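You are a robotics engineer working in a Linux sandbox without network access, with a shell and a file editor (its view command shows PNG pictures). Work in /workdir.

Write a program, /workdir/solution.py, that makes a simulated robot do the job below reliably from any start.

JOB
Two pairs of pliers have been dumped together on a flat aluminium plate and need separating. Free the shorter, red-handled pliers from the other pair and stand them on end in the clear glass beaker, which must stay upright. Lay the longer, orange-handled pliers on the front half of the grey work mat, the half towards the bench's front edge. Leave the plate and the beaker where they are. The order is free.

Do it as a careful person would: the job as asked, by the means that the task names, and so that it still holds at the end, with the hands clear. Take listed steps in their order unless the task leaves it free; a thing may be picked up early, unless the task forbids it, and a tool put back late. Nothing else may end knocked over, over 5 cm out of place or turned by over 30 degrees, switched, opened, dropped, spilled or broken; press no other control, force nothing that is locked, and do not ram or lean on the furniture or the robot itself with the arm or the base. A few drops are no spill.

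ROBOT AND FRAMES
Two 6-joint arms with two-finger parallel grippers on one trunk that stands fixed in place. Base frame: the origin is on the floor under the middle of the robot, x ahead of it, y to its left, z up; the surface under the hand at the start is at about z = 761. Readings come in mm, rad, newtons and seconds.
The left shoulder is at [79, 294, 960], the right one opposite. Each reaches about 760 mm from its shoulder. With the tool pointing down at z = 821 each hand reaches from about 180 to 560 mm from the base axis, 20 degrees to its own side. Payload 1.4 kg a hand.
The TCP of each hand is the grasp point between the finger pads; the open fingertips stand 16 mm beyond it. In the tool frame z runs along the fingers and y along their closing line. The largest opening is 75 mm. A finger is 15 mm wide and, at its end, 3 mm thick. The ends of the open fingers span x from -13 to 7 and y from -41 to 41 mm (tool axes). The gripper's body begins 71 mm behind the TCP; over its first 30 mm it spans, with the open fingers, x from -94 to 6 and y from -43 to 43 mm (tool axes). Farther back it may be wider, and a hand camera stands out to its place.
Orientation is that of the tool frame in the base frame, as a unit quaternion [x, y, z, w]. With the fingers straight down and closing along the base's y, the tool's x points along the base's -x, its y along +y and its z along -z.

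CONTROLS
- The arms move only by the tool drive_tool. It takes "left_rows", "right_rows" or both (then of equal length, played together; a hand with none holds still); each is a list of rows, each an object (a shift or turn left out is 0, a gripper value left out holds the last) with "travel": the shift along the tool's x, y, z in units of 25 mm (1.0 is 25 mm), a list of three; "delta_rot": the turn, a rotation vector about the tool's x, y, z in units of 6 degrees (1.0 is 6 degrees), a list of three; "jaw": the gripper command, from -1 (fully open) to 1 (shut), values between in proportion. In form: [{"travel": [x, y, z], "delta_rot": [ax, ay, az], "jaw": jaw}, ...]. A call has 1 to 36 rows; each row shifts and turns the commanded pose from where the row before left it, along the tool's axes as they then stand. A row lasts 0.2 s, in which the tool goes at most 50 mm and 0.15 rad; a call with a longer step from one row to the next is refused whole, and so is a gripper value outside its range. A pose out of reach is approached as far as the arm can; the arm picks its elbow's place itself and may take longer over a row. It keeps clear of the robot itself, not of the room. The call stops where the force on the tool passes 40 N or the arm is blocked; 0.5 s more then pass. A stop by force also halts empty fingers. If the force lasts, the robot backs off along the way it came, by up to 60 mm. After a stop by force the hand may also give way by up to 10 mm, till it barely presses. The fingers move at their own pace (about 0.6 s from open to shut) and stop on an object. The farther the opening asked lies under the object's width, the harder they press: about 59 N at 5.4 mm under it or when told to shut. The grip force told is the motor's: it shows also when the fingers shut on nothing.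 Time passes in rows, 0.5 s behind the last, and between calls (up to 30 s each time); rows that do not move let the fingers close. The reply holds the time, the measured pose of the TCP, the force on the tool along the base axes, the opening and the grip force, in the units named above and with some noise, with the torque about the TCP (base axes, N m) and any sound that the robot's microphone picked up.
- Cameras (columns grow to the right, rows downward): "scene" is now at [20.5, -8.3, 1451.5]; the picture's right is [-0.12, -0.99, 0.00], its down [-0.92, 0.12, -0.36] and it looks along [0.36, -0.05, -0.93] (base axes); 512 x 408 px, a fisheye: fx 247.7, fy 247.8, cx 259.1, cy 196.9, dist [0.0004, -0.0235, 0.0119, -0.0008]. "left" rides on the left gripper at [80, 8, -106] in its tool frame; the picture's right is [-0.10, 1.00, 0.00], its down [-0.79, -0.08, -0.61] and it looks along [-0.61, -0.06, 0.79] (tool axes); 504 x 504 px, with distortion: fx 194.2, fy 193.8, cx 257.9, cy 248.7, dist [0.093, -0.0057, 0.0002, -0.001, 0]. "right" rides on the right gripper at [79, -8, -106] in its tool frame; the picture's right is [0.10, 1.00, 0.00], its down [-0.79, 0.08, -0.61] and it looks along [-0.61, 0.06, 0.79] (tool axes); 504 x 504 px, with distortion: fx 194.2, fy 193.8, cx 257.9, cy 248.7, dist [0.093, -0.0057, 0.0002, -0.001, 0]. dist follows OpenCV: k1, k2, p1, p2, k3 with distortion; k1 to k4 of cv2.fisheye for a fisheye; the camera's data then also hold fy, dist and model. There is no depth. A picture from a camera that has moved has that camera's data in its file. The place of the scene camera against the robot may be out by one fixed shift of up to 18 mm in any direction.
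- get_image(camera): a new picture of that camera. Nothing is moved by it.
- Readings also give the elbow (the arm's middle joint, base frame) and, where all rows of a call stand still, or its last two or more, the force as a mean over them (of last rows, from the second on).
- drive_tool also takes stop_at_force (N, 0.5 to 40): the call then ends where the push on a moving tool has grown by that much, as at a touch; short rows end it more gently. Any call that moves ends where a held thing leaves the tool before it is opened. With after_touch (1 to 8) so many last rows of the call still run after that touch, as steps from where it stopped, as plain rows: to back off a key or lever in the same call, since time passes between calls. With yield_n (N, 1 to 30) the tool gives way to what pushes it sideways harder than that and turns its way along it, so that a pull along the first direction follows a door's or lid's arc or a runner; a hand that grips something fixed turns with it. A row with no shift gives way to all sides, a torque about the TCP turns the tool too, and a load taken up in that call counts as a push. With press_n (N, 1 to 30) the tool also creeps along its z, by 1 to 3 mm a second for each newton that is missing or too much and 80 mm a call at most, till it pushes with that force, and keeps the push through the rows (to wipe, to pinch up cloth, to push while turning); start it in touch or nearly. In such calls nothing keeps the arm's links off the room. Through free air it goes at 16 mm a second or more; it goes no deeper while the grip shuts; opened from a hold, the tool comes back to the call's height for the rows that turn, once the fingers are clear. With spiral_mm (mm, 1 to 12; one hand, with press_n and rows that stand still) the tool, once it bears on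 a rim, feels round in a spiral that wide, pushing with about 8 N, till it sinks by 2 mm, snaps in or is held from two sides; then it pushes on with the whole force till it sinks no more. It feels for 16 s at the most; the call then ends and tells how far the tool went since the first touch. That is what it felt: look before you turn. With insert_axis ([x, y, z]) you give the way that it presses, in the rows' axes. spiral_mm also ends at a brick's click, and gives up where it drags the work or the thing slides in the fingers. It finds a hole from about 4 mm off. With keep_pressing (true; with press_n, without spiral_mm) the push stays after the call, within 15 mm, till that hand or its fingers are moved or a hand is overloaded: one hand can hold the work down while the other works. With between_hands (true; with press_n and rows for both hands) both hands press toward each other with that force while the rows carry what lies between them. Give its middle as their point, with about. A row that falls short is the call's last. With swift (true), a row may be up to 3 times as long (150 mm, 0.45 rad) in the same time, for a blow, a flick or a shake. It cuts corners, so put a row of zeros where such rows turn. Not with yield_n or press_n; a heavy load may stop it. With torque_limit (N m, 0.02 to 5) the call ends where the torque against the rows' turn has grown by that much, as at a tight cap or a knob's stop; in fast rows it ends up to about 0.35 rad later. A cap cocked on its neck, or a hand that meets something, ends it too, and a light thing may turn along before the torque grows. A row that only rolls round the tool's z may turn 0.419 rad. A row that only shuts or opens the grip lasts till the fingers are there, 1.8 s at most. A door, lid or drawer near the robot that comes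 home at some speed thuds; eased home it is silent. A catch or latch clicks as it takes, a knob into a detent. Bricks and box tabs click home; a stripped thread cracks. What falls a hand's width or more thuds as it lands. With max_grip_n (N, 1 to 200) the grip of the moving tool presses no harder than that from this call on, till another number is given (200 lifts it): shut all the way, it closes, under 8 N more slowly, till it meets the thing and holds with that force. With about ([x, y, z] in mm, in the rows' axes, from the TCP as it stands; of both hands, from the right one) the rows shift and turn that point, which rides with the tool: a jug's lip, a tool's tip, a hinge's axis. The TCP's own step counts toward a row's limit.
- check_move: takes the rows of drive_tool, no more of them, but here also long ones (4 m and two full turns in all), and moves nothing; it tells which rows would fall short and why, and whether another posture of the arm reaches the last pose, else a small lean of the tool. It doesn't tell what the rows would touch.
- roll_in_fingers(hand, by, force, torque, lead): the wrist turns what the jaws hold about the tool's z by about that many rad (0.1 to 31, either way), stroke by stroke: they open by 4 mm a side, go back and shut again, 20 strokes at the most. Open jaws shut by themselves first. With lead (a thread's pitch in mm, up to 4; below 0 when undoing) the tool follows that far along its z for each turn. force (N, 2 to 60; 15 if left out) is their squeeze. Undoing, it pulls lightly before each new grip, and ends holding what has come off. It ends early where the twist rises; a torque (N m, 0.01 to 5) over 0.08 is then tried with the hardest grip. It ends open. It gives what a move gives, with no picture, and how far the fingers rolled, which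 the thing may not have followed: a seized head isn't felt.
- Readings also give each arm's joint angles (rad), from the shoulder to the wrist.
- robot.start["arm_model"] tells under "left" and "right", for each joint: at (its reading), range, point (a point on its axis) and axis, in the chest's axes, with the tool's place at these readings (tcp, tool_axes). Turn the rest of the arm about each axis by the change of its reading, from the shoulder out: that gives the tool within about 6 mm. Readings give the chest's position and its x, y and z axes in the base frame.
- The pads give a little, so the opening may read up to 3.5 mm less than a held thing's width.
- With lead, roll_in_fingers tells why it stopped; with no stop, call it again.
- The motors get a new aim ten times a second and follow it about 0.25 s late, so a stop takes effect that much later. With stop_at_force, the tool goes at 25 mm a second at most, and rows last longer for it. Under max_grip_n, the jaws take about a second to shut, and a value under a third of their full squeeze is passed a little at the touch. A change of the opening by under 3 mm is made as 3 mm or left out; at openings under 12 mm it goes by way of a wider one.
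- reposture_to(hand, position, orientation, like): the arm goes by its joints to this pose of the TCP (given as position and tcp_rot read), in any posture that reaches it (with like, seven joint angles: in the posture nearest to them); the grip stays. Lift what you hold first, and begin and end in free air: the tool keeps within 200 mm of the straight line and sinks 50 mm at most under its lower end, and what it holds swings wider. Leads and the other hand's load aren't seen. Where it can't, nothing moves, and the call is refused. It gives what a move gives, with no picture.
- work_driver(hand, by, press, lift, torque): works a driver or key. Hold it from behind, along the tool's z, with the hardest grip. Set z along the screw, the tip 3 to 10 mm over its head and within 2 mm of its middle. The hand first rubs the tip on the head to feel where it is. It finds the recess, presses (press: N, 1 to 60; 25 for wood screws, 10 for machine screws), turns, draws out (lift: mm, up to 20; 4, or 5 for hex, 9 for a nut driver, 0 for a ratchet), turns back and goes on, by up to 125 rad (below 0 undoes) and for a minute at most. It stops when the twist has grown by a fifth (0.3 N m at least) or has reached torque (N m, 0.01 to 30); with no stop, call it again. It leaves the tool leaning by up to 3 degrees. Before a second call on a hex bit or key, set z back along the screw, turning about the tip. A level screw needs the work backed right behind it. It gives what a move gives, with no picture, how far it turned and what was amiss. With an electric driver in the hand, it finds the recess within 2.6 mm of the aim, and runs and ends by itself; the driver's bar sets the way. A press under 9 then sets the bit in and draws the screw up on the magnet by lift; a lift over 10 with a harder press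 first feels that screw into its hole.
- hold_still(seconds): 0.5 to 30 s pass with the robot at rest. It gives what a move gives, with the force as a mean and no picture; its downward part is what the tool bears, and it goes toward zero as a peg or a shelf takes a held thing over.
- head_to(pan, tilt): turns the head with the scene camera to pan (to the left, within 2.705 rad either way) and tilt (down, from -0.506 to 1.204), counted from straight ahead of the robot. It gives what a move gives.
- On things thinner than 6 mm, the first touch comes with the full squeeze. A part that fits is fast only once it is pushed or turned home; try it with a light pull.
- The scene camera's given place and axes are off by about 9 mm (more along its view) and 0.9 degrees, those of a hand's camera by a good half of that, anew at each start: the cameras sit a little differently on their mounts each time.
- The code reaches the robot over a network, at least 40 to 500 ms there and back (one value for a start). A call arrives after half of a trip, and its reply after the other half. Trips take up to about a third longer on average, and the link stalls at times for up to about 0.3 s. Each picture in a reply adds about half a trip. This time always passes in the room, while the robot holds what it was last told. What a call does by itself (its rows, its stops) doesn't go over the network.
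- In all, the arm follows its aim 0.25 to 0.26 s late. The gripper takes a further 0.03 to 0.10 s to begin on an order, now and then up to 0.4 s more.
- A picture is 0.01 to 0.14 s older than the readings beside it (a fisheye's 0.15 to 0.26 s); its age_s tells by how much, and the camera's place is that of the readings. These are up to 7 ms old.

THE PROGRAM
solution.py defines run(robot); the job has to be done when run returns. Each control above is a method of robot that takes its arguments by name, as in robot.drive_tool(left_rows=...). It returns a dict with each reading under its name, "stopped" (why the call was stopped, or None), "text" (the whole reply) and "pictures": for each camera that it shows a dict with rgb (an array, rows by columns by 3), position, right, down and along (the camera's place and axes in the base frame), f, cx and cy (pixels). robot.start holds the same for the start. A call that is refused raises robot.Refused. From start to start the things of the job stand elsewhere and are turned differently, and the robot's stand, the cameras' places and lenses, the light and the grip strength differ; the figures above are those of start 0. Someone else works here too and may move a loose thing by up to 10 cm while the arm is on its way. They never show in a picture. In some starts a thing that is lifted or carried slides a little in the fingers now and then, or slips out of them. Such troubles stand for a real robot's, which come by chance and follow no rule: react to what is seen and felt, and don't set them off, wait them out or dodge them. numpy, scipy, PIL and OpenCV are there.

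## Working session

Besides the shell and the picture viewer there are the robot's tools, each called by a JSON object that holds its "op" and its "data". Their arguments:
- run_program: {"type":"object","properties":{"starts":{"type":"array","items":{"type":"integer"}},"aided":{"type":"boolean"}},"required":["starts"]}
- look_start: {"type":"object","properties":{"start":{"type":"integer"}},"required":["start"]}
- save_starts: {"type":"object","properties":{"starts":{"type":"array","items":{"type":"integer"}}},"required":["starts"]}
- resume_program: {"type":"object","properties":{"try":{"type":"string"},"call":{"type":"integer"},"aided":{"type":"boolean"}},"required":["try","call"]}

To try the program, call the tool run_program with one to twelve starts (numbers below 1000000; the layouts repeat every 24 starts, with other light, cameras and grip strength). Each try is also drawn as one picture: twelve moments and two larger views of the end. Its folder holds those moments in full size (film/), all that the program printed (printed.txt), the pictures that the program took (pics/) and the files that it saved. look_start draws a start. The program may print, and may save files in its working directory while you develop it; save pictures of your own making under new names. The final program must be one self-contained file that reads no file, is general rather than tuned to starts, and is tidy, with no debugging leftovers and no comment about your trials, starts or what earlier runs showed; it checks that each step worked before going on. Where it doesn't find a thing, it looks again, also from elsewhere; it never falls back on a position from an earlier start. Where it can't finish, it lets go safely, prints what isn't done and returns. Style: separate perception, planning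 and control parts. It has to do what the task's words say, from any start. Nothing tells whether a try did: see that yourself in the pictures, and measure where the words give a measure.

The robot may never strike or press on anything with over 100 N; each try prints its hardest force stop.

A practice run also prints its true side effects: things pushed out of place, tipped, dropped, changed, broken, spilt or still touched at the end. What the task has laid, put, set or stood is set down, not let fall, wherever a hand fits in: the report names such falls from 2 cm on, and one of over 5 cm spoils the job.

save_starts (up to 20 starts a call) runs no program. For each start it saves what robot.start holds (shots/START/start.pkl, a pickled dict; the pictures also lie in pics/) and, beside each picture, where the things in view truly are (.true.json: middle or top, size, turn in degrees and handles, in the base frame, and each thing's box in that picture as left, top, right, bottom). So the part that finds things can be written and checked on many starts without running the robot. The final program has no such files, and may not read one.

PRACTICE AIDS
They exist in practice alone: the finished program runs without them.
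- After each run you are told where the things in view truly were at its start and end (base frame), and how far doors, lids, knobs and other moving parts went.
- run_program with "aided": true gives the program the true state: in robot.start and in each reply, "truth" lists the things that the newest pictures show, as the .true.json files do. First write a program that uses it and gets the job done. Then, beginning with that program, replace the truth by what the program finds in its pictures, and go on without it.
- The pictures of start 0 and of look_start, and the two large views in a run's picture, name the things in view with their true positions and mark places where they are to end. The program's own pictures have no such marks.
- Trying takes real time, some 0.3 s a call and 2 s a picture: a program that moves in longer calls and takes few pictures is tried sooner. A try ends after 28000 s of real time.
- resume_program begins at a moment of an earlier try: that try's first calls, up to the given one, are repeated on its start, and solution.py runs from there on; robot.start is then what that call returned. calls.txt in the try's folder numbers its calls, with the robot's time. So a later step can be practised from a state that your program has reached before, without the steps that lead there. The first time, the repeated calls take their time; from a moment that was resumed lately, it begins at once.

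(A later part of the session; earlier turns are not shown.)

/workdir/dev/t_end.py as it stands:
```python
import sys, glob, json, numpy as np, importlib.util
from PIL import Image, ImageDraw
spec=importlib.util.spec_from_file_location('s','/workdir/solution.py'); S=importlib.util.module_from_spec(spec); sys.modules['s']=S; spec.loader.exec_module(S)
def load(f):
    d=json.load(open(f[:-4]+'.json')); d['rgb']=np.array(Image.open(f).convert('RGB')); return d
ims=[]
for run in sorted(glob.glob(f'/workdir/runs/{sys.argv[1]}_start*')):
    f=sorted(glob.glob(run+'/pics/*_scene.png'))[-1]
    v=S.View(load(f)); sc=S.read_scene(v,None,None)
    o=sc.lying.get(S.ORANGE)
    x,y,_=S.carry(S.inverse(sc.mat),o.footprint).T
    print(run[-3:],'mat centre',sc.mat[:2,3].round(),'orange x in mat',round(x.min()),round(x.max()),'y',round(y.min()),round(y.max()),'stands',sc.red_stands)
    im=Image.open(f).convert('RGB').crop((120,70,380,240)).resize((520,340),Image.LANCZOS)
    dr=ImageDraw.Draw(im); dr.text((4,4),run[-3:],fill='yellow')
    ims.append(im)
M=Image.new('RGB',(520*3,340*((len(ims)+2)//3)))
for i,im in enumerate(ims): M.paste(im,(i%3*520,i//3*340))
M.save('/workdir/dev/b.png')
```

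```bash
cd /workdir; python3 dev/t_end.py 079; cmp solution.py dev/solution_final_6.py && echo "solution unchanged"
for d in runs/078_start* runs/079_start*; do echo -n "$(basename $d | cut -d_ -f2):slip=$(grep -c 'slipped out' $d/printed.txt),blocked=$(grep -c 'get round' $d/printed.txt),notdone=$(grep -c 'Not done' $d/printed.txt)  "; done; echo; cat runs/07[89]_start*/printed.txt | sort | uniq -c | sed -E 's/row [0-9]+/row N/' | cut -c1-110
```

```text
178 mat centre [665. 233.] orange x in mat -167 -109 y -186 57 stands False
179 mat centre [712. 282.] orange x in mat -166 -107 y -187 57 stands True
180 mat centre [697. 200.] orange x in mat -164 -105 y -25 218 stands False
181 mat centre [655. 218.] orange x in mat -167 -105 y -175 69 stands True
182 mat centre [592. 218.] orange x in mat -167 -109 y -149 94 stands True
183 mat centre [677. 176.] orange x in mat -173 -113 y 18 261 stands False
184 mat centre [701. 178.] orange x in mat -169 -107 y -64 180 stands False
185 mat centre [655. 279.] orange x in mat -167 -81 y -205 42 stands False
186 mat centre [660. 215.] orange x in mat -169 -109 y -29 215 stands True
187 mat centre [635. 248.] orange x in mat -168 -110 y -166 77 stands True
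188 mat centre [645. 178.] orange x in mat -173 -110 y -83 162 stands False
189 mat centre [671. 230.] orange x in mat -178 -117 y -188 57 stands False
solution unchanged
start166:slip=0,blocked=0,notdone=0  start167:slip=0,blocked=0,notdone=0  start168:slip=0,blocked=0,notdone=0  start169:slip=0,blocked=0,notdone=0  start170:slip=1,blocked=0,notdone=0  start171:slip=3,blocked=1,notdone=0  start172:slip=1,blocked=0,notdone=0  start173:slip=0,blocked=0,notdone=0  start174:slip=0,blocked=0,notdone=0  start175:slip=4,blocked=3,notdone=0  start176:slip=0,blocked=0,notdone=0  start177:slip=0,blocked=1,notdone=0  start178:slip=0,blocked=0,notdone=0  start179:slip=1,blocked=0,notdone=0  start180:slip=0,blocked=0,notdone=0  start181:slip=0,blocked=0,notdone=0  start182:slip=0,blocked=0,notdone=0  start183:slip=0,blocked=0,notdone=0  start184:slip=2,blocked=0,notdone=0  start185:slip=2,blocked=0,notdone=0  start186:slip=0,blocked=0,notdone=0  start187:slip=1,blocked=0,notdone=0  start188:slip=0,blocked=0,notdone=0  start189:slip=2,blocked=0,notdone=0  
      4 Setback: the fingers do not get round the orange pliers.
      1 Setback: the fingers do not get round the red pliers.
      1 Setback: the left arm was stopped: out of reach.
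      1 Setback: the left arm was stopped: stopped in row N (left hand): the held thing left the tool; the com
      1 Setback: the left arm was stopped: stopped in row N (left hand): the held thing left the tool; the com
      1 Setback: the left arm was stopped: stopped in row N (left hand): the held thing left the tool; the com
      2 Setback: the left arm was stopped: stopped in row N (left hand): the held thing left the tool; the com
      1 Setback: the left arm was stopped: stopped in row N (left hand): the held thing left the tool; the com
      1 Setback: the left arm was stopped: stopped in row N (left hand): the held thing left the tool; the com
      3 Setback: the orange pliers are not where they were.
      9 Setback: the orange pliers have slipped out of the fingers.
      2 Setback: the pliers have shifted in the fingers.
      2 Setback: the red pliers have come loose in the fingers.
      8 Setback: the red pliers have slipped out of the fingers.
```

View /workdir/dev/b.png

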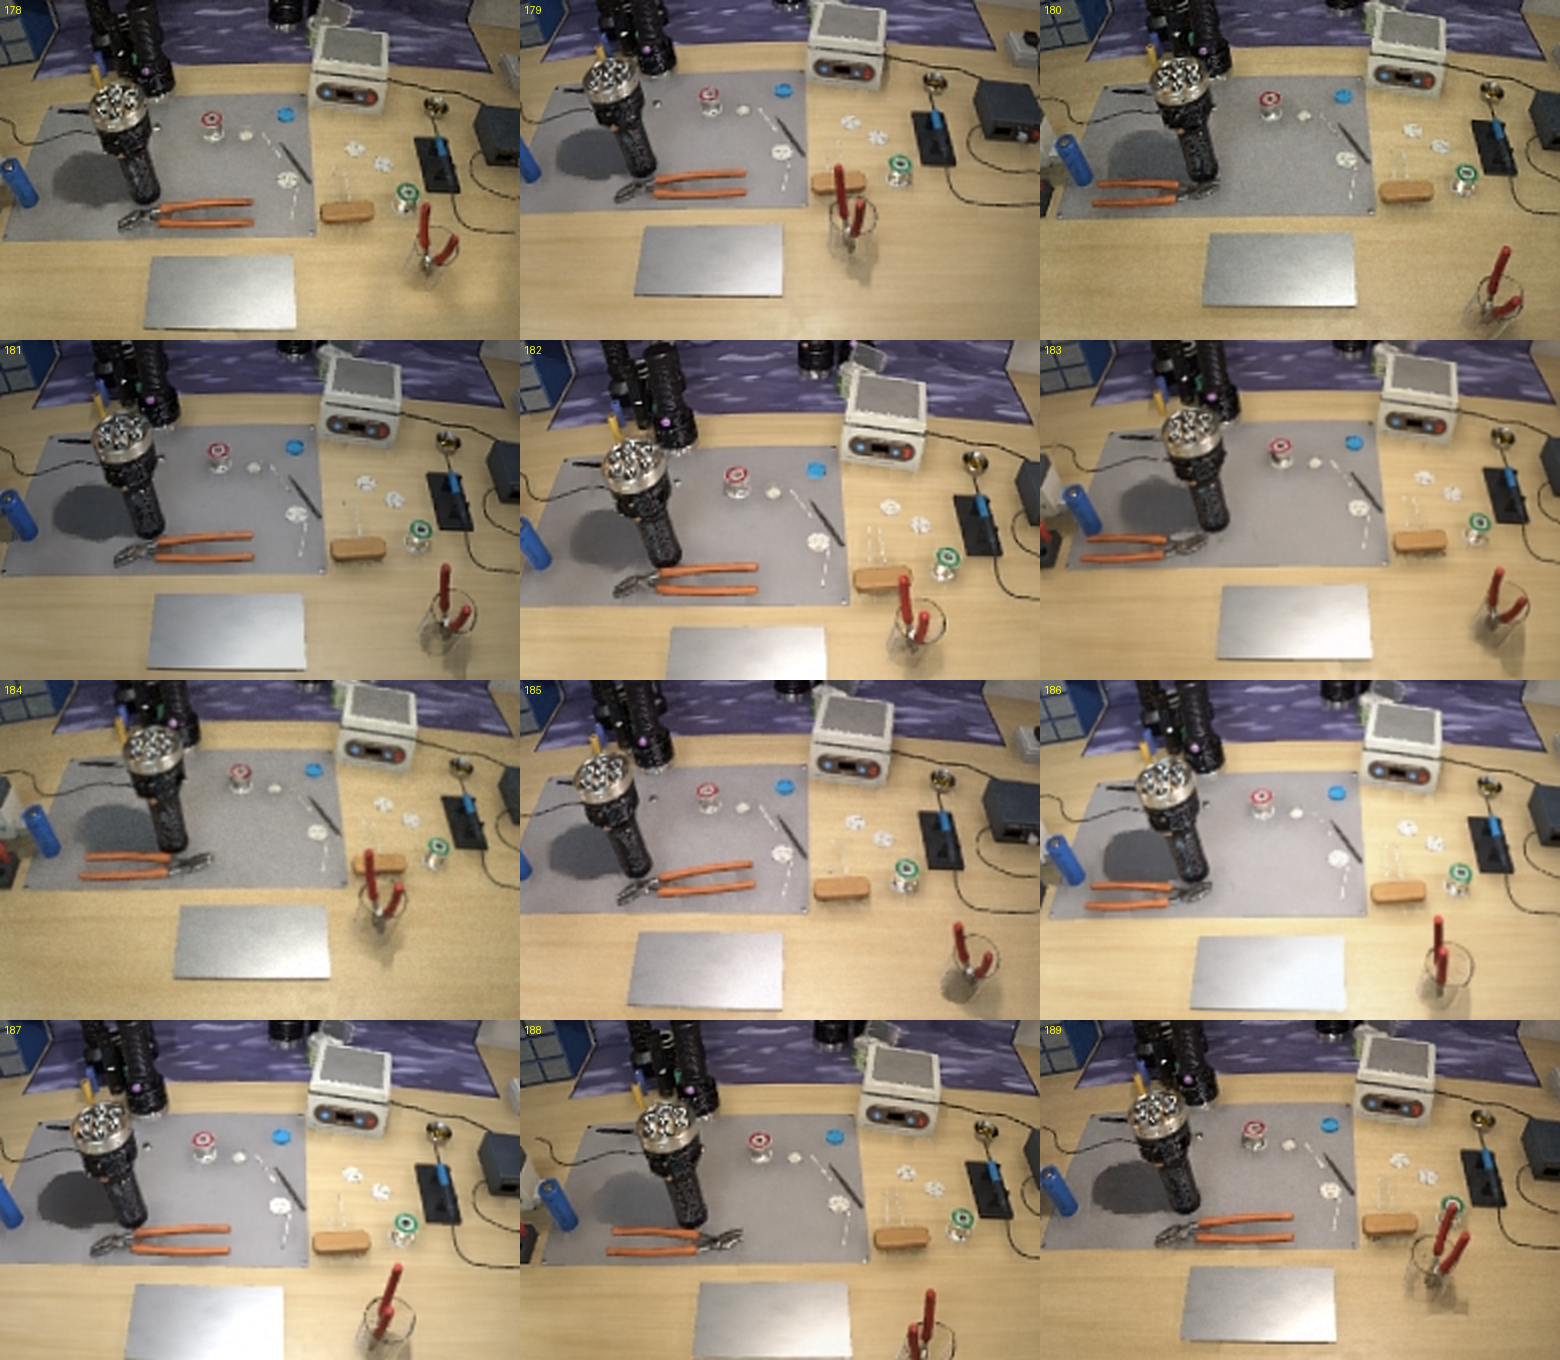

